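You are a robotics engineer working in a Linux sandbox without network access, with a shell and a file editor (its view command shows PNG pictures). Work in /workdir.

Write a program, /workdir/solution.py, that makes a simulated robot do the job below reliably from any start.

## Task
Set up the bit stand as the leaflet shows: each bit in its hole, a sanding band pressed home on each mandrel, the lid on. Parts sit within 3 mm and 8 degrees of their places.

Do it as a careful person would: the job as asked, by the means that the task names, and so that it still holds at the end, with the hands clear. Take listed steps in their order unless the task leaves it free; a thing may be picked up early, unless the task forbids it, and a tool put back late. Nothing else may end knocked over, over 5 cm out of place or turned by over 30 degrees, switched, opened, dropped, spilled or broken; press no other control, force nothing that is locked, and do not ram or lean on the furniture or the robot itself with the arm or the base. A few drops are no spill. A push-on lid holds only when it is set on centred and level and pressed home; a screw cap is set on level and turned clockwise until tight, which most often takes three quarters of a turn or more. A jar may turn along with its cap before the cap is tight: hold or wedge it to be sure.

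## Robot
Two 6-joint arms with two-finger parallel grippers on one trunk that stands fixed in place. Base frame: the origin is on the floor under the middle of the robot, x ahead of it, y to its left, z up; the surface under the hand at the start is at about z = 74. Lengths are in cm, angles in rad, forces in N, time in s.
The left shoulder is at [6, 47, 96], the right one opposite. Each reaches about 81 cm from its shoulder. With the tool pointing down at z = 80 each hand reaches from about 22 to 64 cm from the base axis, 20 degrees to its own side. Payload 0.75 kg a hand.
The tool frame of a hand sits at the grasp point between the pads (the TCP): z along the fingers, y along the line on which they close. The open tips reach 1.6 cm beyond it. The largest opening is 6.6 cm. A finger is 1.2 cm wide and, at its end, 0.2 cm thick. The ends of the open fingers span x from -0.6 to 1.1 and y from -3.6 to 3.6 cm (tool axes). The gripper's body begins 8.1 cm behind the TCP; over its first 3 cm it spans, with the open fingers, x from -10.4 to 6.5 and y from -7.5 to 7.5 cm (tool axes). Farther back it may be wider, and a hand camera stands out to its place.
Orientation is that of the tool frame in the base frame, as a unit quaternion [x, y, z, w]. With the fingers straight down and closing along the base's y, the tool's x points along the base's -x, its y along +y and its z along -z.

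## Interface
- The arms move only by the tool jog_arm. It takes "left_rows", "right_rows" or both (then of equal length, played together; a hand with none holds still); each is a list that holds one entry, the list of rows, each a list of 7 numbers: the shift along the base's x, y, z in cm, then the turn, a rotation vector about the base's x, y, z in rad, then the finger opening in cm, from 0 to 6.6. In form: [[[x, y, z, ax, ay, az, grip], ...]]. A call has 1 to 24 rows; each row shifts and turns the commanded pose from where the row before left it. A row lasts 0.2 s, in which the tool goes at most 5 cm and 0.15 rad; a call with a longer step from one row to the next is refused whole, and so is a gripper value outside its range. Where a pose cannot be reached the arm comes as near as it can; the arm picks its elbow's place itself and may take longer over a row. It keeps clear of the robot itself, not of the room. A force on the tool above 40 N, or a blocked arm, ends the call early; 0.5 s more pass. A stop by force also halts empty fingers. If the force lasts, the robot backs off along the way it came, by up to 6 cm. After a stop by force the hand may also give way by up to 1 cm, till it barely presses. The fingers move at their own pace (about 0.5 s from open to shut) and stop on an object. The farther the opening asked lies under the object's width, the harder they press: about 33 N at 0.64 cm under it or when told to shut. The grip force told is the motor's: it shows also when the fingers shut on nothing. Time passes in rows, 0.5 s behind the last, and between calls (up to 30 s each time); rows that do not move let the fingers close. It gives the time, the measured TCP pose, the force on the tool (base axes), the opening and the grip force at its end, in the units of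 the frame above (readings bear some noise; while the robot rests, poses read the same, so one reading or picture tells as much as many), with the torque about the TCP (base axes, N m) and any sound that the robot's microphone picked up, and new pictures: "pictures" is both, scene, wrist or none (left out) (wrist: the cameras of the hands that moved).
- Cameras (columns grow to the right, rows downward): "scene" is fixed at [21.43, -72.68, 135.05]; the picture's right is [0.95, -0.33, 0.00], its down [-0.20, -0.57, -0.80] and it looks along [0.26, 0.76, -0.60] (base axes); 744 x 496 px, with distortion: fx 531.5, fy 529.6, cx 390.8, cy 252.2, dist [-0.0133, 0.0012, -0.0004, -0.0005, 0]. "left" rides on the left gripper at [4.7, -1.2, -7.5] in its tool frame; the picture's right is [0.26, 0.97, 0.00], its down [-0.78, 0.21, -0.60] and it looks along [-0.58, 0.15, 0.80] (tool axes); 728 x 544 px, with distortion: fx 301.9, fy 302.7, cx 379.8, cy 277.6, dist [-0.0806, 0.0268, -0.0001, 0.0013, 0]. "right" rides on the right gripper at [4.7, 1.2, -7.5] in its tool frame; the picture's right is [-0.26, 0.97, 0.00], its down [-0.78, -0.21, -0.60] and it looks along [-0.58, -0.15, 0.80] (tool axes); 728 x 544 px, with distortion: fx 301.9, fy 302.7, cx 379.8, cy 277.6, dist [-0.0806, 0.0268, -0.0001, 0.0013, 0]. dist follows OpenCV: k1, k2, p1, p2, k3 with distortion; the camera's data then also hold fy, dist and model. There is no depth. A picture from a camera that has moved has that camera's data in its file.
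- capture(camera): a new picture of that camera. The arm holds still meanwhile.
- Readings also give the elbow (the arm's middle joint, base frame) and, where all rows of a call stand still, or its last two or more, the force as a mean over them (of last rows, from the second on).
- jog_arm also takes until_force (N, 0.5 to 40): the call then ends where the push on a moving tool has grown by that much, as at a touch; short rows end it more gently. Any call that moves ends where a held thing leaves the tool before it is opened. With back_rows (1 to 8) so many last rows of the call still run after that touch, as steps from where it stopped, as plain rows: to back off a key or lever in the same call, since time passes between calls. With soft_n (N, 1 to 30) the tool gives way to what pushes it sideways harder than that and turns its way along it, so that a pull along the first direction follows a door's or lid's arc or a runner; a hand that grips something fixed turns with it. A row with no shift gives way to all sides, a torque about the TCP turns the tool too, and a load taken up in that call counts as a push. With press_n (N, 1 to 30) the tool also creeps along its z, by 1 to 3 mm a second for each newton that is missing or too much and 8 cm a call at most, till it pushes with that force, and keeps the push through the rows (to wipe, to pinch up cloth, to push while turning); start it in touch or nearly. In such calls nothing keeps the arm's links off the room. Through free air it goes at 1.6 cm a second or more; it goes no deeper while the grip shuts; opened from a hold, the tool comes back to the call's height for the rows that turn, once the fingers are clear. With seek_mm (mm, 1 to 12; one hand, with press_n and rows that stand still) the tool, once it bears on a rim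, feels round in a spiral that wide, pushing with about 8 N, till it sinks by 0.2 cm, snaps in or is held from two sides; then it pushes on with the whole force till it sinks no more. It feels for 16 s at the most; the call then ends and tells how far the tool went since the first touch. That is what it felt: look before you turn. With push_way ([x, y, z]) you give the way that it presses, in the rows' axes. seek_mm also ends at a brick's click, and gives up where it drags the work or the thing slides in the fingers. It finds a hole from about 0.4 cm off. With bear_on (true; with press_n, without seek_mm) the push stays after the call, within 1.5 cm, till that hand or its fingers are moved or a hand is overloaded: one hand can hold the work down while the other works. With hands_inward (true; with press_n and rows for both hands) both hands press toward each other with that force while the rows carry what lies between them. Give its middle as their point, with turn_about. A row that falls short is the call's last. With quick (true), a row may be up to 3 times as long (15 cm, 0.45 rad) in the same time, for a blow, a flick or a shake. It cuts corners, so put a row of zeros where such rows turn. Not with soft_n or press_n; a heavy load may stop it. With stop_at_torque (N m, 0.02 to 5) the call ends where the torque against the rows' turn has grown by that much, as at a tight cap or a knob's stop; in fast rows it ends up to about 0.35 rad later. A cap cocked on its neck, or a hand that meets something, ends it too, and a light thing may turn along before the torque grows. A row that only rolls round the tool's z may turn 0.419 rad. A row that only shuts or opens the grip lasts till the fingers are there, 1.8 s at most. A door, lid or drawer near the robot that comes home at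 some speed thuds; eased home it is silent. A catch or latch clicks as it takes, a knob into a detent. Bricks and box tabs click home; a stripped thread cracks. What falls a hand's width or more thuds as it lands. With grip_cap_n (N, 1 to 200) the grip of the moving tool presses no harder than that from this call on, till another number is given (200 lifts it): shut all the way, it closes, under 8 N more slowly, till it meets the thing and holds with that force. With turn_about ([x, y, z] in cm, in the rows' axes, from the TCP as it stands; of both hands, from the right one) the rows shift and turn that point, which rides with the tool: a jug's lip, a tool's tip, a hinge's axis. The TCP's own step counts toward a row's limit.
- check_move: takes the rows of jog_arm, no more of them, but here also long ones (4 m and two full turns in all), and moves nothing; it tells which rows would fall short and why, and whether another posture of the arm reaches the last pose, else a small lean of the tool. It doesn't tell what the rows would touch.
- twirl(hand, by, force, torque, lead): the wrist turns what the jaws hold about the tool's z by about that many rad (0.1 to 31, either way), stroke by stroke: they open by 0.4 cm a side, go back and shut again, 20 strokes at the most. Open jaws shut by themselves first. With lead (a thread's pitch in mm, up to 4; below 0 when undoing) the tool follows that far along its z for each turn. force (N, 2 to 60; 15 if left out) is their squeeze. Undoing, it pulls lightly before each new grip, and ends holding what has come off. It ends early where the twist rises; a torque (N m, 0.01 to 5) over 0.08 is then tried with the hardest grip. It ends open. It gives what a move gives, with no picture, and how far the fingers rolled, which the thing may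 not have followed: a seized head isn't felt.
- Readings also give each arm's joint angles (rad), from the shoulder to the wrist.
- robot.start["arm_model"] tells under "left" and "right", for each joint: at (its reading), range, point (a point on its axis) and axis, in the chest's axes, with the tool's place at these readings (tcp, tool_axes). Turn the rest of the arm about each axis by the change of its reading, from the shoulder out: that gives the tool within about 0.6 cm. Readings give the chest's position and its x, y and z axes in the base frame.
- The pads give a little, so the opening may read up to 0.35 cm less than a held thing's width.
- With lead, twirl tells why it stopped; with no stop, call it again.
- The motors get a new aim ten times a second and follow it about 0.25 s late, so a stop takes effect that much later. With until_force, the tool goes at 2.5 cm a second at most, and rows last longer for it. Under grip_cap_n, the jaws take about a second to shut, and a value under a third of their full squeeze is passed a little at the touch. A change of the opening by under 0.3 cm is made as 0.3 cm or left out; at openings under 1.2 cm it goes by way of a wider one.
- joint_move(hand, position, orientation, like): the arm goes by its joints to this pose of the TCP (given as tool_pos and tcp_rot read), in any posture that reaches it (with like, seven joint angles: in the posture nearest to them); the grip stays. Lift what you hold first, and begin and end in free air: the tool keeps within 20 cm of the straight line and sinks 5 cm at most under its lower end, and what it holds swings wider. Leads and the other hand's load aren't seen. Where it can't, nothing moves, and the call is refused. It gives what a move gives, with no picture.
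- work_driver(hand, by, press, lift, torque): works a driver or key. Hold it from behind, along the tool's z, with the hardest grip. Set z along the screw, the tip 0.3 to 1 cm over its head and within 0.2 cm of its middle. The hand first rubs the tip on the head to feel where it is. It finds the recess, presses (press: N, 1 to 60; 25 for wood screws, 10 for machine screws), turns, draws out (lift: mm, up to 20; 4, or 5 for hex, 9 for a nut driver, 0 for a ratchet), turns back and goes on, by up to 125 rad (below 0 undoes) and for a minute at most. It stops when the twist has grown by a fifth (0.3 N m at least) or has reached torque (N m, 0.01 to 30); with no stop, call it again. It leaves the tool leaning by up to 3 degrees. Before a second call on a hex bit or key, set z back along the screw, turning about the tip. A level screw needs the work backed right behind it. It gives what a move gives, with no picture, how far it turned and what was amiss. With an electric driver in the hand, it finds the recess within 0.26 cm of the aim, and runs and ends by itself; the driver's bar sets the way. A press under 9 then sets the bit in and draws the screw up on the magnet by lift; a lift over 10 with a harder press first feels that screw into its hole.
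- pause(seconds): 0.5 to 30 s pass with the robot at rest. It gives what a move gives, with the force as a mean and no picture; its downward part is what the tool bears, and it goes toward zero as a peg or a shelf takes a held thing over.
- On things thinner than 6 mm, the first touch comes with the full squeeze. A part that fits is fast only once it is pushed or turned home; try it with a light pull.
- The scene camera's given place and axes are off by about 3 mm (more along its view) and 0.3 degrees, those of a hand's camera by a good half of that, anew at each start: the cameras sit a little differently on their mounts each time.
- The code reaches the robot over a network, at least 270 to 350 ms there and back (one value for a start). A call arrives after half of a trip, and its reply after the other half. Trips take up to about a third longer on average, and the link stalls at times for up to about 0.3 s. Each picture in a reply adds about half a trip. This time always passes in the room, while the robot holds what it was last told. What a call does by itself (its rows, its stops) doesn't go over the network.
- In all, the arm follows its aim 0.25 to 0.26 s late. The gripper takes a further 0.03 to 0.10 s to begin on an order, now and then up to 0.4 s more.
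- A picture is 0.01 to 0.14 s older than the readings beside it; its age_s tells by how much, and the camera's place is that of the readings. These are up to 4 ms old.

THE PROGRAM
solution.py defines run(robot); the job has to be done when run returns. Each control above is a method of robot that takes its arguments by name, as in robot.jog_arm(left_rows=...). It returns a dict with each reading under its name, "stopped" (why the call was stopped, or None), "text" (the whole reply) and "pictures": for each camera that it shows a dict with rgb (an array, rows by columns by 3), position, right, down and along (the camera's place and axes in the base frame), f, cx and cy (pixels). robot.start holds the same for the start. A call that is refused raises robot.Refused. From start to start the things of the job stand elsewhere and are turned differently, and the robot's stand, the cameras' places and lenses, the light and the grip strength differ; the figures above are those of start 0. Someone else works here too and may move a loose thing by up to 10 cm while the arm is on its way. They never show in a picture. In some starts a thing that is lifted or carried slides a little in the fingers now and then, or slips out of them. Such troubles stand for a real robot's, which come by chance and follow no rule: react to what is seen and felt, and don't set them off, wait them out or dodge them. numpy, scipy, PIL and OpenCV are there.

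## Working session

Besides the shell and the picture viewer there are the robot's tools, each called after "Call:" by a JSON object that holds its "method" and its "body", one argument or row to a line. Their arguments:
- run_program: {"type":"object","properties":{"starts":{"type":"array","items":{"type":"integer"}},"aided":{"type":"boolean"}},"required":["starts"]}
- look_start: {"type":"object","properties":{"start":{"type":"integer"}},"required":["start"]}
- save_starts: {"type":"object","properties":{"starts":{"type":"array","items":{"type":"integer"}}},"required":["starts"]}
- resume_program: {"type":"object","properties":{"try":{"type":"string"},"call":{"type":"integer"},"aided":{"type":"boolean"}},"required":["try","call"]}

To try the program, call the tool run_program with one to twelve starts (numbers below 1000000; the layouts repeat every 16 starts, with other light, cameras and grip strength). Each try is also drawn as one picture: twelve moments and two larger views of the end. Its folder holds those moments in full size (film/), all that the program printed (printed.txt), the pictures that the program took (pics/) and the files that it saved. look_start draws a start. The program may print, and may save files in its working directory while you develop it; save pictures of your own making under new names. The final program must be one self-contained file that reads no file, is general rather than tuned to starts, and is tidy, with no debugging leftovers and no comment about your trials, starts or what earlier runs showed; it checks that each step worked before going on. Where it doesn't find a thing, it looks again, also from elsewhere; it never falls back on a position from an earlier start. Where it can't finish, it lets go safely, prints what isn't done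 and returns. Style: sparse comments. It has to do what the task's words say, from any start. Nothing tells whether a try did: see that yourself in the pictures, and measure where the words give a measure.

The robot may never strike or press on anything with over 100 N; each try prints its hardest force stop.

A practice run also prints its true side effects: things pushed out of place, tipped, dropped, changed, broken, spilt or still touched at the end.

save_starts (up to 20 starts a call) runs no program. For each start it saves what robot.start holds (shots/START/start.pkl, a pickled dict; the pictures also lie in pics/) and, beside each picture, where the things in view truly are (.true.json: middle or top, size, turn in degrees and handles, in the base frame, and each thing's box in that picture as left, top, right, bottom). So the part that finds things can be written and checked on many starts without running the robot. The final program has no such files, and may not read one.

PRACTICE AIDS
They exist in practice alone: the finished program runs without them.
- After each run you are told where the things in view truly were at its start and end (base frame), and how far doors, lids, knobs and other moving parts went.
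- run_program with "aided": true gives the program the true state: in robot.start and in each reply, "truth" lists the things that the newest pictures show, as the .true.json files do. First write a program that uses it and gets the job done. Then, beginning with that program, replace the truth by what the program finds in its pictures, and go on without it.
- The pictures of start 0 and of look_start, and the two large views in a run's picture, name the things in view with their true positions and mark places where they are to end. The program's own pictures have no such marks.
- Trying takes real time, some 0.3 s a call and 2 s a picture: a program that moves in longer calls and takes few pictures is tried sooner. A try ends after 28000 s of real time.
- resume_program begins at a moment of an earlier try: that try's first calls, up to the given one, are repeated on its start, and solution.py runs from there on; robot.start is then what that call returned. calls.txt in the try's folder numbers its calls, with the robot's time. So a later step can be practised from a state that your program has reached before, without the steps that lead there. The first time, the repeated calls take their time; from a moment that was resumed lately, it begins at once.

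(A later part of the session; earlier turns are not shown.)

```bash
cd /workdir && cat src/e_*.py src/f_*.py
```

```text
# ---------------------------------------------------------------- things and the arms' calibration

class Thing:
    """Its frame lies at the middle of its foot, and rides on its carrier: a hand, another thing or None."""

    def __init__(self, kind, t, R=np.eye(3), carrier=None, colour=None):
        self.kind, self.colour, self.name = kind, colour, colour or kind
        self.sunk = self.score = 0.0
        self.keyed = kind != 'band'  # whether it is known which end is the foot
        self.put(np.array(t, float), R, carrier)

    def __str__(self):
        return f'{self.colour} band' if self.colour else self.kind

    def pose(self):
        if self.carrier is None:
            return self.t, self.R
        p, R = self.carrier.pose()
        return p + R @ self.t, R @ self.R

    def put(self, t, R, carrier):
        p, S = (np.zeros(3), np.eye(3)) if carrier is None else carrier.pose()
        self.t, self.R, self.carrier = (t - p) @ S, S.T @ R, carrier

    def on(self, kind):
        return isinstance(self.carrier, Thing) and self.carrier.kind == kind

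    def flip(self):
        self.t, self.R = self.t + BAND_LENGTH * self.R[:, 2], self.R @ np.diag([1.0, -1, -1])

    def at(self, *local):
        t, R = self.pose()
        return t + R @ np.r_[(0, 0, *np.hstack(local))[-3:]]

    def axis(self):
        return self.pose()[1][:, 2]

    def stands(self):
        return abs(self.axis()[2]) > 0.7

    def yaw(self):
        return bearing(self.pose()[1][:, 0 if self.stands() else 2])

    def shape(self, eye):
        if self.kind in HEADS:
            return bit_shape(self.kind, self.sunk)
        if self.kind in ('base', 'band'):
            return band_shape(self.colour) if self.colour else base_shape(eye)
        return {'board': board_shape, 'tray': tray_shape, 'lid': lid_shape}[self.kind]()

    def model(self, eye=1e3 * UP):
        t, R = self.pose()
        shape = self.shape((eye - t) @ R)
        return shape, shape.V @ R.T + t

    def blocks(self):
        """Upright blocks round the thing: middle, x axis, half sizes and top."""
        shape, V = self.model()
        frame = rz(self.yaw())
        for a, b in list(zip(shape.first, shape.first[1:]))[:{'band': 1, 'base': 2, 'board': 2}.get(self.kind)]:
            low, high = (V[a:b] @ frame).min(0), (V[a:b] @ frame).max(0)
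            yield [*(frame @ (low + high) / 2)[:2], *frame[:2, 0], *(high - low)[:2] / 2, high[2]]

    def refine(self, views, sigma, pivot, frame=np.eye(3), reaches=(4, 3, 2, 1.5)):
        """Fits shifts along and turns about the frame's axes, and gives the share of the outline that was found."""
        (t, R), c = self.pose(), self.at(pivot)
        shape, V = self.model(views[0].o)
        x, score, _, _ = fit(views, shape, lambda x: (V - c) @ turn(frame @ x[3:]).T + c + frame @ x[:3],
                             np.maximum(sigma, 1e-5), reaches=reaches, step=1.5)
        S = turn(frame @ x[3:])
        self.put(S @ (t - c) + c + frame @ x[:3], S @ R, self.carrier)
        return score

    def middle(self):
        return self.at((LENGTH[self.kind] + self.sunk) / 2)

    def trace(self, view, spread, reaches=(8, 6, 4, 3, 2, 1.5)):
        """Fits its place and turn at its height. Gives the score, and how much farther off its size makes it seem."""
        (t, R), c = self.pose(), self.middle()
        shape, V = self.model(view.o)
        frame = np.c_[np.eye(3)[:, :2], unit(c - view.o)]
        x, score, _, _ = fit([view], shape, lambda x: (V - c) @ rz(x[3]).T + c + frame @ x[:3],
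                             [spread, spread, 0.5, 1e-5 if self.stands() else 0.15], reaches=reaches, step=1.5)
        self.put(rz(x[3]) @ (t - c) + view.on_plane(view.pix(c + frame @ x[:3]), c[2])[0], rz(x[3]) @ R, self.carrier)
        return score, x[2]

    def exposure(self, view):
        """The share of its outline that is not hidden in a view."""
        bare, (shape, V) = copy.copy(view), self.model(view.o)
        bare.solids, bare.sees = [], lambda uv: np.ones(len(uv), bool)
        return len(view.outline(shape, V)[0]) / max(len(bare.outline(shape, V)[0]), 12)


LOOSE, ROUGH = [1, 1, 1, 0.05, 0.05, 0.05], [0.4, 0.4, 0.4, 0.02, 0.02, 0.02]
NUDGED, KNOWN = [0.4, 0.4, 0.15, 0.005, 0.005, 0.02], [0.15, 0.15, 0.15, 0.005, 0.005, 0.005]


class Sight:
    """Where a thing seems to be in one view, fitted from a guess that may be off by some pixels."""

    def __init__(self, view, thing, search, sigma):
        self.thing, self.score = thing, -1.0
        t, R = thing.pose()
        self.descend(view, t, R, search, sigma)
        for depth in (1.5, -1.5, 3, -3) if search else ():
            if self.score < 0.6:
                self.descend(view, t + depth * sigma[2] * unit(t - view.o), R, search, sigma)
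        for shift in [(0.8, 0, 0), (-0.8, 0, 0), (0, 0.8, 0), (0, -0.8, 0)] if search else ():
            if 0.15 < self.score < 0.6:
                self.descend(view, self.t + self.R @ shift, self.R, 0, sigma)

    def descend(self, view, t, R, search, sigma):
        if search:
            shape, middle = self.thing.shape((view.o - t) @ R), view.pix(t + 2 * UP)
            S = swing(*view.rays([middle, middle + view.match(shape, shape.V @ R.T + t, search, 2)[0]]))
            t, R = S @ (t - view.o) + view.o, S @ R
        for reaches in ((10, 8, 6, 4), (3, 2, 2)) if search else ((5, 3, 2, 2),):
            shape = self.thing.shape((view.o - t) @ R)
            V = shape.V @ R.T
            x, score, cover, count = fit([view], shape, lambda x: V @ turn(x[3:]).T + t + x[:3], sigma, reaches=reaches)
            t, R = t + x[:3], turn(x[3:]) @ R
        if score > self.score:
            self.t, self.R, self.score, self.cover, self.count = t, R, score, cover, count

    def good(self):
        return self.score > (0.47 if self.thing.kind == 'base' else 0.42) and self.count > 60


class Calibration:
    """Finds the joints' offsets from sights of flat things, which mostly stay put between sights."""

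    PRIOR = np.array([0.025, 0.02, 0.02, 0.06, 0.03, 0.04])

    def __init__(self, arms):
        self.arms, self.sights = arms, []

    def add(self, arm, sight):
        p, R = arm.pose()
        q = arm.joints()
        sight.arm, sight.q, sight.rest = arm, q, arm.read('tool_pos') - arm.forward(q)[0]
        sight.local_t, sight.local_R = (sight.t - p) @ R, R.T @ sight.R
        sight.place = np.r_[sight.t[:2], bearing(sight.R[:, 0])]
        known = len([s for s in self.sights if s.arm is arm]) >= 8
        shift = np.r_[sight.t[:2] - sight.thing.at(0)[:2], 10 * wrap(sight.place[2] - sight.thing.yaw())]
        sight.moved = norm(shift) > (0.5 if known else 4)
        self.sights.append(sight)
        del self.sights[20:-30]
        for k in range(6):
            self.improve(k > 1)
        sight.thing.put(np.r_[sight.place[:2], TABLE], rz(sight.place[2]), None)

    def improve(self, robust):
        size = 12 + 3 * len(self.sights)
        H, g = np.zeros((size, size)), np.zeros(size)

        def term(columns, J, miss, noise, tail):
            W = np.linalg.inv(noise)
            if tail:
                W = W / (1 + miss @ W @ miss / tail)
            H[np.ix_(columns, columns)] += J.T @ W @ J
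            g[columns] -= J.T @ W @ miss

        for k, arm in enumerate(self.arms):
            term(6 * k + np.arange(6), np.eye(6), arm.offsets, np.diag(self.PRIOR ** 2), 0)
        before = {}
        for k, sight in enumerate(self.sights):
            own, loose = 12 + 3 * k + np.arange(3), sight is self.sights[-1] and not robust
            p, R, points, axes = sight.arm.forward(sight.q + sight.arm.offsets)
            t = p + sight.rest + R @ sight.local_t
            sight.miss = np.r_[t - [*sight.place[:2], TABLE], rotvec(R @ sight.local_R @ rz(-sight.place[2]))]
            J = np.vstack([np.cross(axes, t - points).T, axes.T])
            noise = 4 * sight.cover + J @ J.T * 0.001 ** 2 + np.diag([0.03] * 3 + [0.002] * 3) ** 2
            term(np.r_[6 * self.arms.index(sight.arm) + np.arange(6), own], np.c_[J, -np.eye(6)[:, [0, 1, 5]]],
                 sight.miss, noise, 0 if loose else 15)
            if sight.thing in before:
                place, columns = before[sight.thing]
                step = sight.place - place
                step[2] = wrap(step[2])
                if not sight.moved and norm(step * [1, 1, 10]) < 4:
                    term(np.r_[own, columns], np.c_[np.eye(3), -np.eye(3)], step,
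                         np.diag([0.03, 0.03, 0.003]) ** 2, 0 if loose else 6)
            before[sight.thing] = sight.place, own
        change = np.linalg.solve(H, g)
        for k, arm in enumerate(self.arms):
            arm.offsets = arm.offsets + change[6 * k:6 * k + 6]
        for sight, step in zip(self.sights, change[12:].reshape(-1, 3)):
            sight.place = sight.place + step


# ---------------------------------------------------------------- finding things

NEAR, FAR, SIDE = 27.0, 66.0, 52.0
CELL = 0.4
GRID = np.stack(np.meshgrid(np.arange(NEAR - 6, FAR + 10, CELL), np.arange(-SIDE, SIDE, CELL), indexing='ij'), -1)
FOOTPRINT = {'base': (8, 4.6), 'board': (9, 5.5), 'tray': (9.5, 8.5), 'lid': (7.55, 4.15)}


def beyond_wall(points):
    """How far points reach into the leaflet's place at the back of the table."""
    return np.where(np.abs(points[..., 1] - 5) < 27, points[..., 0] - FAR - 0.3 * (points[..., 2] - TABLE), -10)


def top_view(view, z):
    """The picture laid flat at a height, and where it shows the table's working part."""
    X = np.dstack([GRID, np.full(GRID.shape[:2], z)])
    uv = view.pix(X)
    seen = view.sees(uv.reshape(-1, 2)).reshape(uv.shape[:2]) & (unit(X - view.o) @ view.R[:, 2] > 0.55)
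    return view.sample(uv), seen & (GRID[..., 0] > NEAR) & (GRID[..., 0] < FAR + 2)


def find_flat(view, kind):
    """Likely places of the base, the bit board or the band tray, best first."""
    rgb, seen = top_view(view, TABLE + {'base': 1.8, 'board': 1.5, 'tray': TRAY}[kind])
    grey = rgb.mean(-1) + 1
    if kind == 'base':
        mark = np.clip(((rgb[..., 0] - rgb[..., 1:].mean(-1)) / grey - 0.04) / 0.1, 0, 1)
    else:
        share = grey / np.percentile(grey[seen], 70) if seen.any() else grey
        dark = np.clip((0.5 - share) / 0.15, 0, 1)
        mark = dark if kind == 'board' else np.clip((0.85 - share) / 0.1, 0, 1) - dark
    a, b = (7.2, 3.4) if kind == 'board' else FOOTPRINT[kind]
    s = np.arange(-36, 37) * CELL
    found = []
    for yaw in np.arange(0, np.pi, np.pi / 36):
        x, y = np.moveaxis(np.stack(np.meshgrid(s, s, indexing='ij'), -1) @ rz(yaw)[:2, :2], -1, 0)
        out = np.maximum(np.abs(x) - a, np.abs(y) - b)
        inside = (out < 0) & (out > (-1.0 if kind == 'base' else -3.0))
        around = (out > 0.6) & (out < 2.5) | (out < -2) & (kind == 'base')
        means = []
        for zone in (inside, around):
            total, count = (cv2.filter2D(np.float32(m), -1, np.float32(zone / zone.sum()), borderType=cv2.BORDER_CONSTANT)
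                            for m in (mark * seen, seen))
            means.append(total / np.maximum(count, 0.6 if zone is inside else 0.3))
        score = means[0] - means[1]
        k = np.unravel_index(score.argmax(), score.shape)
        found.append((score[k], np.r_[GRID[k], TABLE], yaw))
    score, t, yaw = max(found, key=lambda f: f[0])
    if score < 0.15:
        return []
    ways = {'base': 2, 'board': 1, 'tray': 4}[kind]
    return [Thing(kind, t, rz(yaw + 2 * np.pi * k / ways)) for k in range(ways)]


def label_shown(view, t, R):
    """How much pinker the deck is where the label should be than across from it."""
    spots = np.c_[np.linspace(-1.2, 1.2, 7), np.full(7, -3.1), np.full(7, DECK)]
    pink = []
    for side in (1, -1):
        uv = view.pix(spots * [1, side, 1] @ R.T + t)
        rgb = view.sample(uv)[view.sees(uv)]
        pink.append(np.median((rgb[:, 0] - rgb[:, 1]) / (rgb.mean(1) + 1)) if len(rgb) > 1 else 0.12)
    return pink[0] - pink[1]


def pegs_shown(view, t, R):
    """How many of the tray's pegs show as dark spots."""
    count = 0
    for at in PEGS:
        uv = view.pix(np.vstack([[*at, 1.1], ring(0.9, TRAY, at, 8)]) @ R.T + t)
        grey = view.sample(uv).mean(1)
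        count += view.sees(uv).all() and grey[0] < 0.85 * np.median(grey[1:])
    return count


def tint_gap(a, b):
    return np.hypot(wrap(bearing(a) - bearing(b)) / 0.1, np.log((norm(np.array(a)) + 0.01) / norm(np.array(b))) / 0.3)


def tinted(view, name):
    tint = np.array(TINTS[name])
    along, across = view.tints @ unit(tint), view.tints @ unit(tint[::-1] * [1, -1])
    return (along > 0.5 * norm(tint)) & (np.abs(across) < 0.35 * along) & (view.hidden == 0)


def patches(view, name):
    """The patches of a view that have a thing's tint, as masks with their middles."""
    _, labels, stats, middles = cv2.connectedComponentsWithStats(np.uint8(tinted(view, name)))
    for k in np.flatnonzero(stats[1:, 4] > 15) + 1:
        own = view.tints[labels == k]
        core = np.median(own[norm(own) >= np.median(norm(own))], axis=0)
        if tint_gap(core, TINTS[name]) < 0.4 + min(tint_gap(core, other) for other in TINTS.values()):
            yield labels == k, middles[k]


def overlap(view, shape, V, patch):
    """How well a patch agrees with a shape that should be in full view."""
    inside = view.cover(shape, V, 0) > 0
    return (inside & patch).sum() / (inside | patch).sum() * view.sees(view.pix(V)).mean()


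def lying_bit(kind, middle, yaw, carrier=None):
    """A bit that lies over a point of a surface."""
    height, slope = REST[kind]
    R = rz(yaw) @ ry(np.pi / 2 - slope)
    return Thing(kind, middle - R[:, 2] * [1, 1, 0] * LENGTH[kind] / 2 + height * UP, R, carrier)


def bit_marks(view, kind, count=8):
    """Pixels and turns at which a view has fine detail in the shape of a lying bit."""
    s = np.arange(-24, 24, 0.1)
    X = np.stack(np.meshgrid(s, s, [0], indexing='ij'), -1)[:, :, 0] + view.on_plane(view.c * [1, 0.7], TABLE + 0.4)
    uv = view.pix(X)
    rgb, seen = view.sample(uv), view.sees(uv.reshape(-1, 2)).reshape(uv.shape[:2]) & (unit(X - view.o) @ view.R[:, 2] > 0.55)
    smooth = cv2.medianBlur(np.uint8(np.clip(rgb, 0, 255)), 21).astype(np.float32)
    detail = np.float32(np.clip(norm(rgb - smooth) / (smooth.mean(-1) + 40) / 0.3, 0, 1) * seen * (beyond_wall(X) < 3))
    if norm(np.array(TINTS[kind])) > 0.1:
        head = view.sample(uv, np.float32(tinted(view, kind)))
    else:
        head = detail
    yaws, scores = np.arange(0, 2 * np.pi, np.pi / 24), []
    for yaw in yaws:
        shape, V = lying_bit(kind, np.zeros(3), yaw).model()
        zones = [cv2.fillConvexPoly(np.zeros((61, 61), np.float32), cv2.convexHull(np.int32(np.rint(part[:, 1::-1] * 10 + 30))), 1)
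                 for part in np.split(V, shape.first[1:2])]
        zones.append(cv2.dilate(sum(zones), np.ones((13, 13))).clip(0, 1) - cv2.dilate(sum(zones), np.ones((5, 5))).clip(0, 1))
        shank, crown, around = (cv2.filter2D(image, -1, zone / zone.sum()) for image, zone in zip((detail, head, detail), zones))
        scores.append(np.sqrt(np.maximum(shank * crown, 0)) - around)
    best, turns = np.max(scores, 0), yaws[np.argmax(scores, 0)]
    peaks = np.argwhere((best > 0.15) & (best >= cv2.dilate(best, np.ones((9, 9)))))
    return [(uv[i, j], turns[i, j], best[i, j]) for i, j in sorted(peaks, key=lambda k: -best[tuple(k)])[:count]]


def fit_knob(view, t, sigma):
    knob = Shape(lid_shape().pieces[1:])
    x, score, _, _ = fit([view], knob, lambda x: knob.V + t + x, [sigma] * 3, reaches=(8, 6, 4, 3, 2, 1.5), step=1.5)
    return t + x, score


def spot_knob(view, locate):
    """Where the lid's foot is, going by its knob. locate gives a first guess from a pixel on the knob."""
    knob = Shape(lid_shape().pieces[1:])
    for patch, middle in patches(view, 'lid'):
        t = locate(middle)
        if NEAR < t[0] < FAR + 6 and abs(t[1]) < SIDE and overlap(view, knob, knob.V + t, patch) > 0.5:
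            t, score = fit_knob(view, t, 0.6)
            if score > 0.55:
                return t
    return None


def lid_yaw(view, t):
    """The clear lid is a little greener than both table and tray. Gives its turn, and how plainly it shows."""
    green = np.clip(cv2.GaussianBlur(view.tints @ np.float32([-1, -0.6]), (0, 0), 1.5), -0.004, 0.014)
    box = Shape(lid_shape().pieces[:1])
    around = view.cover(Shape([(lathe((0, 9.5), (LID_TOP, 9.5)), 0, ANY)]), lathe((0, 9.5), (LID_TOP, 9.5)) + t, 0) > view.hidden
    around &= norm(view.tints) < 0.08
    scores = []
    for yaw in np.arange(0, np.pi, np.pi / 60):
        inside = view.cover(box, box.V @ rz(yaw).T + t, 0)[around] > 0
        if 200 < inside.sum() < len(inside) - 200:
            scores.append((green[around][inside].mean() - green[around][~inside].mean(), yaw))
    score, yaw = max(scores, default=(0, 0))
    return yaw, score


def name_bits(views, board):
    """The kind of bit in each of the board's slots, from the tint of its head. None if a slot was not seen."""
    head = np.vstack([ring(0.13, z, n=6) for z in (4.2, 4.5, 4.8)])
    kinds = ['mandrel'] * 4 + BIT_ORDER
    gaps = []
    for slot in SLOTS:
        seen = [view.sample(uv, view.tints) for view in views for uv in [view.pix(head + board.at(slot, 0))] if view.sees(uv).all()]
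        if not seen:
            return None
        gaps.append([((np.median(np.vstack(seen), axis=0) - TINTS[kind]) ** 2).sum() for kind in kinds])
    return [kinds[k] for k in linear_sum_assignment(gaps)[1]]
```

```bash
cd /workdir && cat src/g_*.py
```

```text
# ---------------------------------------------------------------- looking and moving about

SPOTS = [(364, 130), (220, 120), (510, 120)]
SEARCH = [(42, 8), (57, 10), (42, -6), (57, -6), (40, -22), (55, -22), (40, -38), (55, -38), (40, 24), (40, 40), (58, 24), (58, 42)]
PEDESTAL = [0, 0, 1, 0, 18.2, 70, 85]
UNSEEN = [50, 0, 1, 0, 16, 50, TABLE + 7]


class Scene:
    def __init__(self, robot):
        self.link = Link(robot)
        self.arms = self.left, self.right = Arm(self.link, 'left'), Arm(self.link, 'right')
        self.calibration = Calibration(self.arms)
        self.things = []
        self.base = self.board = self.tray = None
        self.loose, self.surveyed = {}, False
        self.dice, self.unrest = np.random.default_rng(0), 0.0

    def other(self, arm):
        return self.right if arm is self.left else self.left

    def whim(self):
        """A small random cost, so that what has failed is next tried in another way."""
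        return self.unrest * self.dice.random()

    def blocks(self, without=()):
        fixed = [PEDESTAL] if self.surveyed else [PEDESTAL, UNSEEN]
        return np.array(fixed + [b for thing in self.things if thing not in without and thing.carrier not in self.arms
                                 for b in thing.blocks()])

    @staticmethod
    def gaps(points, blocks):
        """Sideways and upward distances of points from blocks."""
        d = points[:, None, :2] - blocks[:, :2]
        x = np.abs(d[..., 0] * blocks[:, 2] + d[..., 1] * blocks[:, 3]) - blocks[:, 4]
        y = np.abs(d[..., 1] * blocks[:, 2] - d[..., 0] * blocks[:, 3]) - blocks[:, 5]
        side = np.hypot(np.maximum(x, 0), np.maximum(y, 0)) + np.minimum(np.maximum(x, y), 0)
        return side, points[:, None, 2] - blocks[:, 6]

    def room(self, p, R, opening, blocks):
        """The room that a hand at a pose has to spare."""
        points, need = hand_cloud(round(opening, 1))
        points = points @ R.T + p
        room = np.minimum(points[:, 2] - TABLE + 0.3, -beyond_wall(points)) - need
        low = points[:, 2] < TABLE + 12
        if low.any():
            room[low] = np.minimum(room[low], np.maximum(*self.gaps(points[low], blocks)).min(1) - need[low])
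        return room.min()

    @staticmethod
    def cloud(arm, p, R, opening=None):
        points = hand_cloud(round(arm.grip if opening is None else opening, 1))[0]
        if arm.held and opening is None:
            points = np.vstack([points, arm.held.shape(UP).V[::3] @ arm.held.R.T + arm.held.t])
        return points @ R.T + p

    def park(self, arm):
        self.travel(arm, np.array([27, -32 * arm.sign, 99.0]), stance(0.4 * arm.sign, 0.1), polite=False)

    def travel(self, arm, p, R, polite=True):
        """Goes up, across by the joints and down again to a pose, clear of the things and the other hand."""
        q0, q1 = arm.inverse(arm.aim_p, arm.aim_R), arm.command(p, R)
        end, end_R = arm.forward(q1)[:2]
        n = int(max(norm(end - arm.aim_p) / 2.5, np.abs(q1 - q0).max() / 0.09)) + 2
        shares = (1 - np.cos(np.pi * np.arange(n + 1) / n)) / 4 + np.arange(n + 1) / n / 2
        blocks, poses, heights = self.blocks(), [], []
        floor = TABLE + 4 * (norm((end - arm.aim_p)[:2]) > 4)
        other = self.other(arm)
        theirs = cKDTree(self.cloud(other, *other.pose()))
        berth = min(3.0, theirs.query(self.cloud(arm, *arm.pose()))[0].min() - 1.0) if other.held else 4.5
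        for share in shares:
            q = q0 + share * (q1 - q0)
            points = self.cloud(arm, *arm.forward(q + arm.offsets)[:2])
            side, over = self.gaps(points, blocks)
            lowest = min(np.where(side < 2, over, 99).min(initial=99), points[:, 2].min() - floor)
            via, via_R = arm.forward(q)[:2]
            rise = max(3.0 - lowest, 0, arm.aim_p[2] + share * (end[2] + 2.5 - arm.aim_p[2]) - via[2])
            via[0] -= max(0, beyond_wall(points + rise * UP).max())
            poses.append((via, via_R))
            heights.append(via[2] + rise)
            if polite and share > 0 and theirs.query(points[::2] + rise * UP)[0].min() < berth:
                if other.held:
                    raise Blocked(f'the {arm.side} hand cannot get past the other')
                self.park(other)
                return self.travel(arm, p, R, False)
        for k, (via, _) in enumerate(poses):
            via[2] = max(h - 0.7 * max(abs(j - k) - 1, 0) for j, h in enumerate(heights))
        steps = int((poses[-1][0][2] - end[2]) / 1.5) + 1
        down = [(poses[-1][0] + (end - poses[-1][0]) * k / steps, end_R) for k in range(steps + 1)]
        arm.bias = np.zeros(3)
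        stopped = arm.send(arm.rows_through(poses[:1] + poses + down))
        if stopped:
            raise Trouble(f'the {arm.side} arm was stopped on its way: {stopped}')
        at, at_R = arm.pose()
        if norm(at - p) > 2.2 or norm(rotvec(at_R @ R.T)) > 0.12:
            arm.aim_p, arm.aim_R = arm.aim_p + at - p, at_R @ R.T @ arm.aim_R
            if polite is None:
                raise Trouble(f'the {arm.side} arm does not get there')
            self.travel(arm, p, R, None)
        arm.tare()

    def look(self, *arms):
        """A view from each of these hands, with both hands masked out."""
        views = []
        for arm, picture in zip(arms, self.link.pictures(arms)):
            view = View(picture, *arm.camera(*arm.pose()), arm.gain)
            fingers, other = Shape(finger_pieces(arm.width())), self.other(arm)
            (p, R), hand = other.pose(), hand_shape(other.width())
            view.arm, view.fingers = arm, arm.lens.cover(fingers, fingers.V)
            view.hidden = view.cover(hand, hand.V @ R.T + p, 3, view.fingers.copy())
            views.append(view)
        return views

    @staticmethod
    def peer(view, arm):
        """Lifts the mask over a hand, so that only what lies behind its fingers is hidden."""
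        p, R = arm.pose()
        view.hidden = view.fingers * (view.arm is not arm)
        view.solids = [ConvexHull(V @ R.T + p).equations - [0, 0, 0, 0.02 if view.arm is arm else 0.05]
                       for V, _, _ in finger_pieces(arm.width())]

    def clear_of(self, view, thing):
        """The view with all that stands in front of a thing masked out."""
        if thing.kind in FOOTPRINT:
            return view.masked([t for t in self.things if t.kind not in FOOTPRINT])
        far = norm(thing.at(1) - view.o)
        return view.masked([t for t in self.things if t is not thing and t.kind not in FOOTPRINT
                            and norm(t.at(1) - view.o) < far])

    def register(self, view, thing, search=0, learn=False):
        """Corrects a view and its hand's position by a flat thing in it. Tells whether the thing was there."""
        count = len([s for s in self.calibration.sights if s.arm is view.arm])
        sigma = LOOSE if count < 4 else ROUGH if count < 8 else NUDGED if search else KNOWN
        sight = Sight(self.clear_of(view, thing), thing, search, sigma)
        if not sight.good():
            return not search and self.register(view, thing, 12)
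        if learn:
            self.calibration.add(view.arm, sight)
        t, R = thing.pose()
        view.R, view.o = R @ sight.R.T @ view.R, R @ sight.R.T @ (view.o - sight.t) + t
        arm = view.arm
        arm.bias = arm.bias + view.o + view.R @ arm.cam_R.T @ (TIP - arm.cam_p) - arm.point(TIP)
        return True

    @staticmethod
    def align(view, thing, sigma):
        """Corrects a view and its hand's position by a small thing in it. Gives the share of the outline that was found."""
        shape, V = thing.model(view.o)
        fits = [fit([view], shape, lambda x: V + x, [sigma] * 3, start * unit(V.mean(0) - view.o), (8, 6, 4, 3, 2, 1.5), 1.5)
                for start in (0, sigma, -sigma, 2 * sigma)]
        x, score, _, _ = max(fits, key=lambda f: f[1])
        view.o, view.arm.bias = view.o - x, view.arm.bias - x
        return score

    def viewpoints(self, arm, target, distances, over=(False,)):
        """Reachable poses that show a point beside the fingers, each with its line of sight and distance."""
        for turned, tilt, flip in itertools.product(np.arange(-0.9, 0.91, 0.225), np.arange(0, 1.1, 0.15), over):
            R = stance(arm.heading(target) + turned, tilt, flip)
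            for ray, distance in itertools.product(arm.lens.rays(SPOTS) @ R.T, distances):
                p = target - distance * ray - R @ arm.cam_p
                if ray[2] < -0.35 and arm.ease(p, R) > 0.5:
                    yield p, R, ray, distance

    def vantage(self, arm, target, merit, distances=(22, 26), over=(False,), avoid=None):
        """Goes to the free viewpoint of most merit. The other hand stays, or will be, at the points to avoid."""
        blocks, theirs = self.blocks(), None if avoid is None else cKDTree(avoid)
        for p, R, ray, distance in sorted(self.viewpoints(arm, target, distances, over), key=lambda c: self.whim() - merit(*c)):
            if self.room(p, R, arm.grip, blocks) < 2:
                continue
            if theirs is None or (theirs.query(self.cloud(arm, p, R))[0].min() > 3.5
                                  and theirs.query(target - np.arange(3, distance)[:, None] * ray)[0].min() > 1.2):
                with contextlib.suppress(Blocked):
                    return self.travel(arm, p, R)
        raise Trouble(f'the {arm.side} hand finds no place to look from')

    def view_from(self, arm, target, distances, aside, slant):
        best = unit(rz(arm.heading(target) + aside) @ [slant, 0, -1])
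        self.vantage(arm, target, lambda p, R, ray, distance: ray @ best - 0.002 * distance, distances)

    def view_from_above(self, arm, target, distances=(24, 28), aside=0.0):
        self.view_from(arm, target, distances, aside, 0.4)
        return self.look(arm)[0]

    def identify(self, view, kind):
        """A sight of the base, the board or the tray, wherever it is in the view."""
        sights = [Sight(view, guess, 24, LOOSE) for guess in find_flat(view, kind)]
        if kind == 'base':
            sights = [s for s in sights if label_shown(view, s.t, s.R) > 0.08]
        if kind == 'tray':
            sights = [s for s in sights if pegs_shown(view, s.t, s.R) > 1]
        sights = [s for s in sights if s.good() and abs(s.t[2] - TABLE) < 3.5 and s.R[2, 2] > 0.98]
        return max(sights, key=lambda s: s.score, default=None)

    def find(self, kind, arm, places):
        """Looks for a flat thing at one place after another."""
        for k, place in enumerate(places):
            view = self.view_from_above(arm, np.array([*place, TABLE + 1.5]), (27, 32), 0.6 * (k % 3 - 1) * (k > 0))
            sight = self.identify(view.masked([a.held for a in self.arms if a.held]), kind)
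            if sight:
                if getattr(self, kind) is None:
                    setattr(self, kind, sight.thing)
                    self.things.append(sight.thing)
                thing = sight.thing = getattr(self, kind)
                if kind == 'board' and np.cos(thing.yaw() - bearing(sight.R[:, 0])) < 0:
                    sight.R = sight.R @ rz(np.pi)
                self.calibration.add(arm, sight)
                return thing
        raise Trouble(f'the {kind} is not to be seen')

    def refind(self, thing, arm):
        return self.find(thing.kind, arm, thing.at(0)[:2] + np.array([(0, 0), (-4, 8), (-4, -8), (4, 0), (-8, 0)]))

    def ground(self, view, uv, height):
        """Where a pixel's ray is at a height over whatever lies under it, and the flat thing there."""
        tops = [(block, flat) for flat in (self.base, self.board, self.tray) if flat
                for block in list(flat.blocks())[:1 if flat is self.tray else 2]]
        for block, flat in sorted(tops, key=lambda c: -c[0][6]):
            point = view.on_plane(uv, block[6] + height)
            if self.gaps(point, np.array([block]))[0] < 0:
                return point[0], flat
        return view.on_plane(uv, TABLE + height)[0], None

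    def spot_band(self, view, colour):
        """The band of a colour, be it lying, standing or on a mandrel."""
        guesses = {}
        for patch, middle in patches(view, colour):
            places = [(*self.ground(view, middle, BAND_LENGTH / 2 if axis[2] else BAND_RADIUS), axis)
                      for axis in [UP] + [rz(a)[:, 0] for a in np.arange(0, np.pi, np.pi / 12)]]
            for mandrel in (t for t in self.things if t.kind == 'mandrel' and t.on('base')):
                point = view.on_plane(middle, mandrel.at(FLANGE + BAND_LENGTH / 2)[2])[0]
                places += [(point, mandrel, UP)] * bool(norm(point - mandrel.at(FLANGE + BAND_LENGTH / 2)) < 0.7)
            for point, carrier, axis in places:
                if NEAR - 3 < point[0] < FAR + 3 and abs(point[1]) < SIDE and norm(point - view.o) < 50:
                    band = Thing('band', point - axis * BAND_LENGTH / 2, swing(UP, axis), carrier, colour)
                    guesses.setdefault((band.stands(), band.on('mandrel')), []).append((overlap(view, *band.model(view.o), patch), band))
        best = []
        for alike in guesses.values():
            share, band = max(alike, key=lambda g: g[0])
            if share > 0.35:
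                band.score, depth = band.trace(view, 0.2, (4, 3, 2, 1.5, 1.5))
                best.append((band.score + share - 0.2 * abs(depth) - 0.1 * band.stands() + 0.2 * band.on('mandrel'), band))
        return max(best, key=lambda f: f[0], default=(0, None))[1]

    def spot_bit(self, view, kind):
        view, found = view.masked([t for t in self.things if t.kind not in FOOTPRINT and t is not self.loose.get(kind)]), []
        for pixel, yaw, mark in bit_marks(view, kind):
            point, flat = self.ground(view, pixel, 0.4)
            for way in (yaw, yaw + np.pi):
                bit = lying_bit(kind, point - 0.4 * UP, way, flat)
                bit.score, depth = bit.trace(view, 0.2, (4, 3, 2, 1.5, 1.5))
                found.append(((bit.score + mark - 0.1 * abs(depth)) * min(bit.exposure(view) + 0.2, 1), bit))
        merit, bit = max(found, key=lambda f: f[0], default=(0, None))
        if bit: bit.merit = merit
        return bit if merit > 0.0 else None

    def spot_lid(self, view):
        def locate(middle):
            t, flat = self.ground(view, middle, KNOB_TOP - 0.6)
            return np.r_[t[:2], TABLE + TRAY * (flat is self.tray)]

        t = spot_knob(view, locate)
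        yaw, plainly = (0, 0) if t is None else lid_yaw(view, t)
        if plainly < 0.003:
            return None
        lid = Thing('lid', t, rz(yaw))
        lid.score = 1.0
        return lid

    def spot(self, view, name):
        return self.spot_lid(view) if name == 'lid' else self.spot_bit(view, name) if name in HEADS else self.spot_band(view, name)

    def nearest(self, point):
        return min(self.arms, key=lambda arm: norm(point - arm.shoulder))

    def search(self, names, first=()):
        """Looks over the table until these loose things are all found."""
        for k, place in enumerate(list(first) + 2 * SEARCH):
            missing = [name for name in names if name not in self.loose]
            if not missing:
                return
            target = np.array([*place[:2], TABLE + 1])
            view = self.view_from_above(self.nearest(target), target, (26, 30, 35), 0.6 * (k >= len(first) + len(SEARCH)) * (-1) ** k)
            for name in missing:
                thing = self.spot(view, name)
                if thing:
                    self.loose[name] = thing
                    self.things.append(thing)
        missing = [name for name in names if name not in self.loose]
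        if missing:
            raise Trouble(f'not to be seen: {", ".join(missing)}')

    def study(self, name):
        """Takes a close look at a loose thing, and searches for it if it is not there."""
        for k, aside in enumerate((0, 0.7, -0.7, 0.3, -0.3)):
            self.search([name])
            old = self.loose.pop(name)
            point = old.at(KNOB_TOP) if name == 'lid' else old.middle()
            thing = self.spot(self.view_from_above(self.nearest(point), point, (18, 21, 24, 28), aside), name)
            self.things.remove(old)
            if thing is None:
                self.search([name], point[:2] + np.array([(0, 0), (-3, 7), (-3, -7)]))
                continue
            self.loose[name] = thing
            self.things.append(thing)
            if old.keyed and not thing.keyed and abs(thing.axis() @ old.axis()) > 0.7:
                thing.keyed = True
                if thing.axis() @ old.axis() < 0:
                    thing.flip()
            if thing.score > 0.7 - 0.05 * k and norm(thing.middle() - old.middle()) < 5:
                if thing.on('mandrel'):
                    thing.put(thing.carrier.at(FLANGE), thing.carrier.pose()[1], thing.carrier)
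                    del self.loose[name]
                return thing
        raise Trouble(f'the {name} is not to be seen well')

    def survey(self):
        self.find('tray', self.right, [(48, -24), (46, -14), (46, -34), (54, -24), (42, -24), (46, -6)])
        for arm, aside in ((self.right, -0.6), (self.left, 0), (self.left, -0.6)):
            with contextlib.suppress(Trouble):
                self.register(self.view_from_above(arm, self.tray.at(0), (22, 26, 30, 34), aside), self.tray, 24, True)
        self.find('board', self.left, [(51, 31), (48, 22), (48, 40), (44, 31), (56, 31)])
        views = []
        for aside in (0, -0.5, 0.5, 0.2):
            view = self.view_from_above(self.left, self.board.at(3), (22, 25), aside)
            views += [view] if self.register(view, self.board, 14, True) else []
            kinds = name_bits(views, self.board)
            if kinds and len(views) > 1:
                break
        else:
            raise Trouble('the bits are not to be seen')
        for kind, slot in zip(kinds, SLOTS):
            self.things.append(Thing(kind, self.board.at(slot, FOAM - 1.4), carrier=self.board))
            self.things[-1].sunk = 1.4
        self.search(['lid'] + BAND_ORDER)
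        self.surveyed = True

    def calibrate(self):
        """Looks at the base from unlike postures, so that each arm's offsets show."""
        self.park(self.right)
        self.find('base', self.left, [(50, 7), (48, 16), (48, -3), (54, 7), (40, 7)])
        self.refind(self.base, self.right)
        for arm, count in ((self.right, 3), (self.left, 7), (self.right, 4)):
            for _ in range(count):
                used = np.array([s.q + arm.offsets for s in self.calibration.sights if s.arm is arm])
                novelty = lambda p, R, ray, d: (norm((arm.inverse(p, R) - used) * [2, 1, 1, 1, 1, 0.4]).min()
                                                - 0.02 * d - 3 * max(ray[2] + 0.65, 0))
                self.vantage(arm, self.base.at(2), novelty, (19, 24) if len(used) > 2 else (25,), (False, True))
                if not self.register(self.look(arm)[0], self.base, 40 if len(used) < 4 else 16, True):
                    self.refind(self.base, arm)
```

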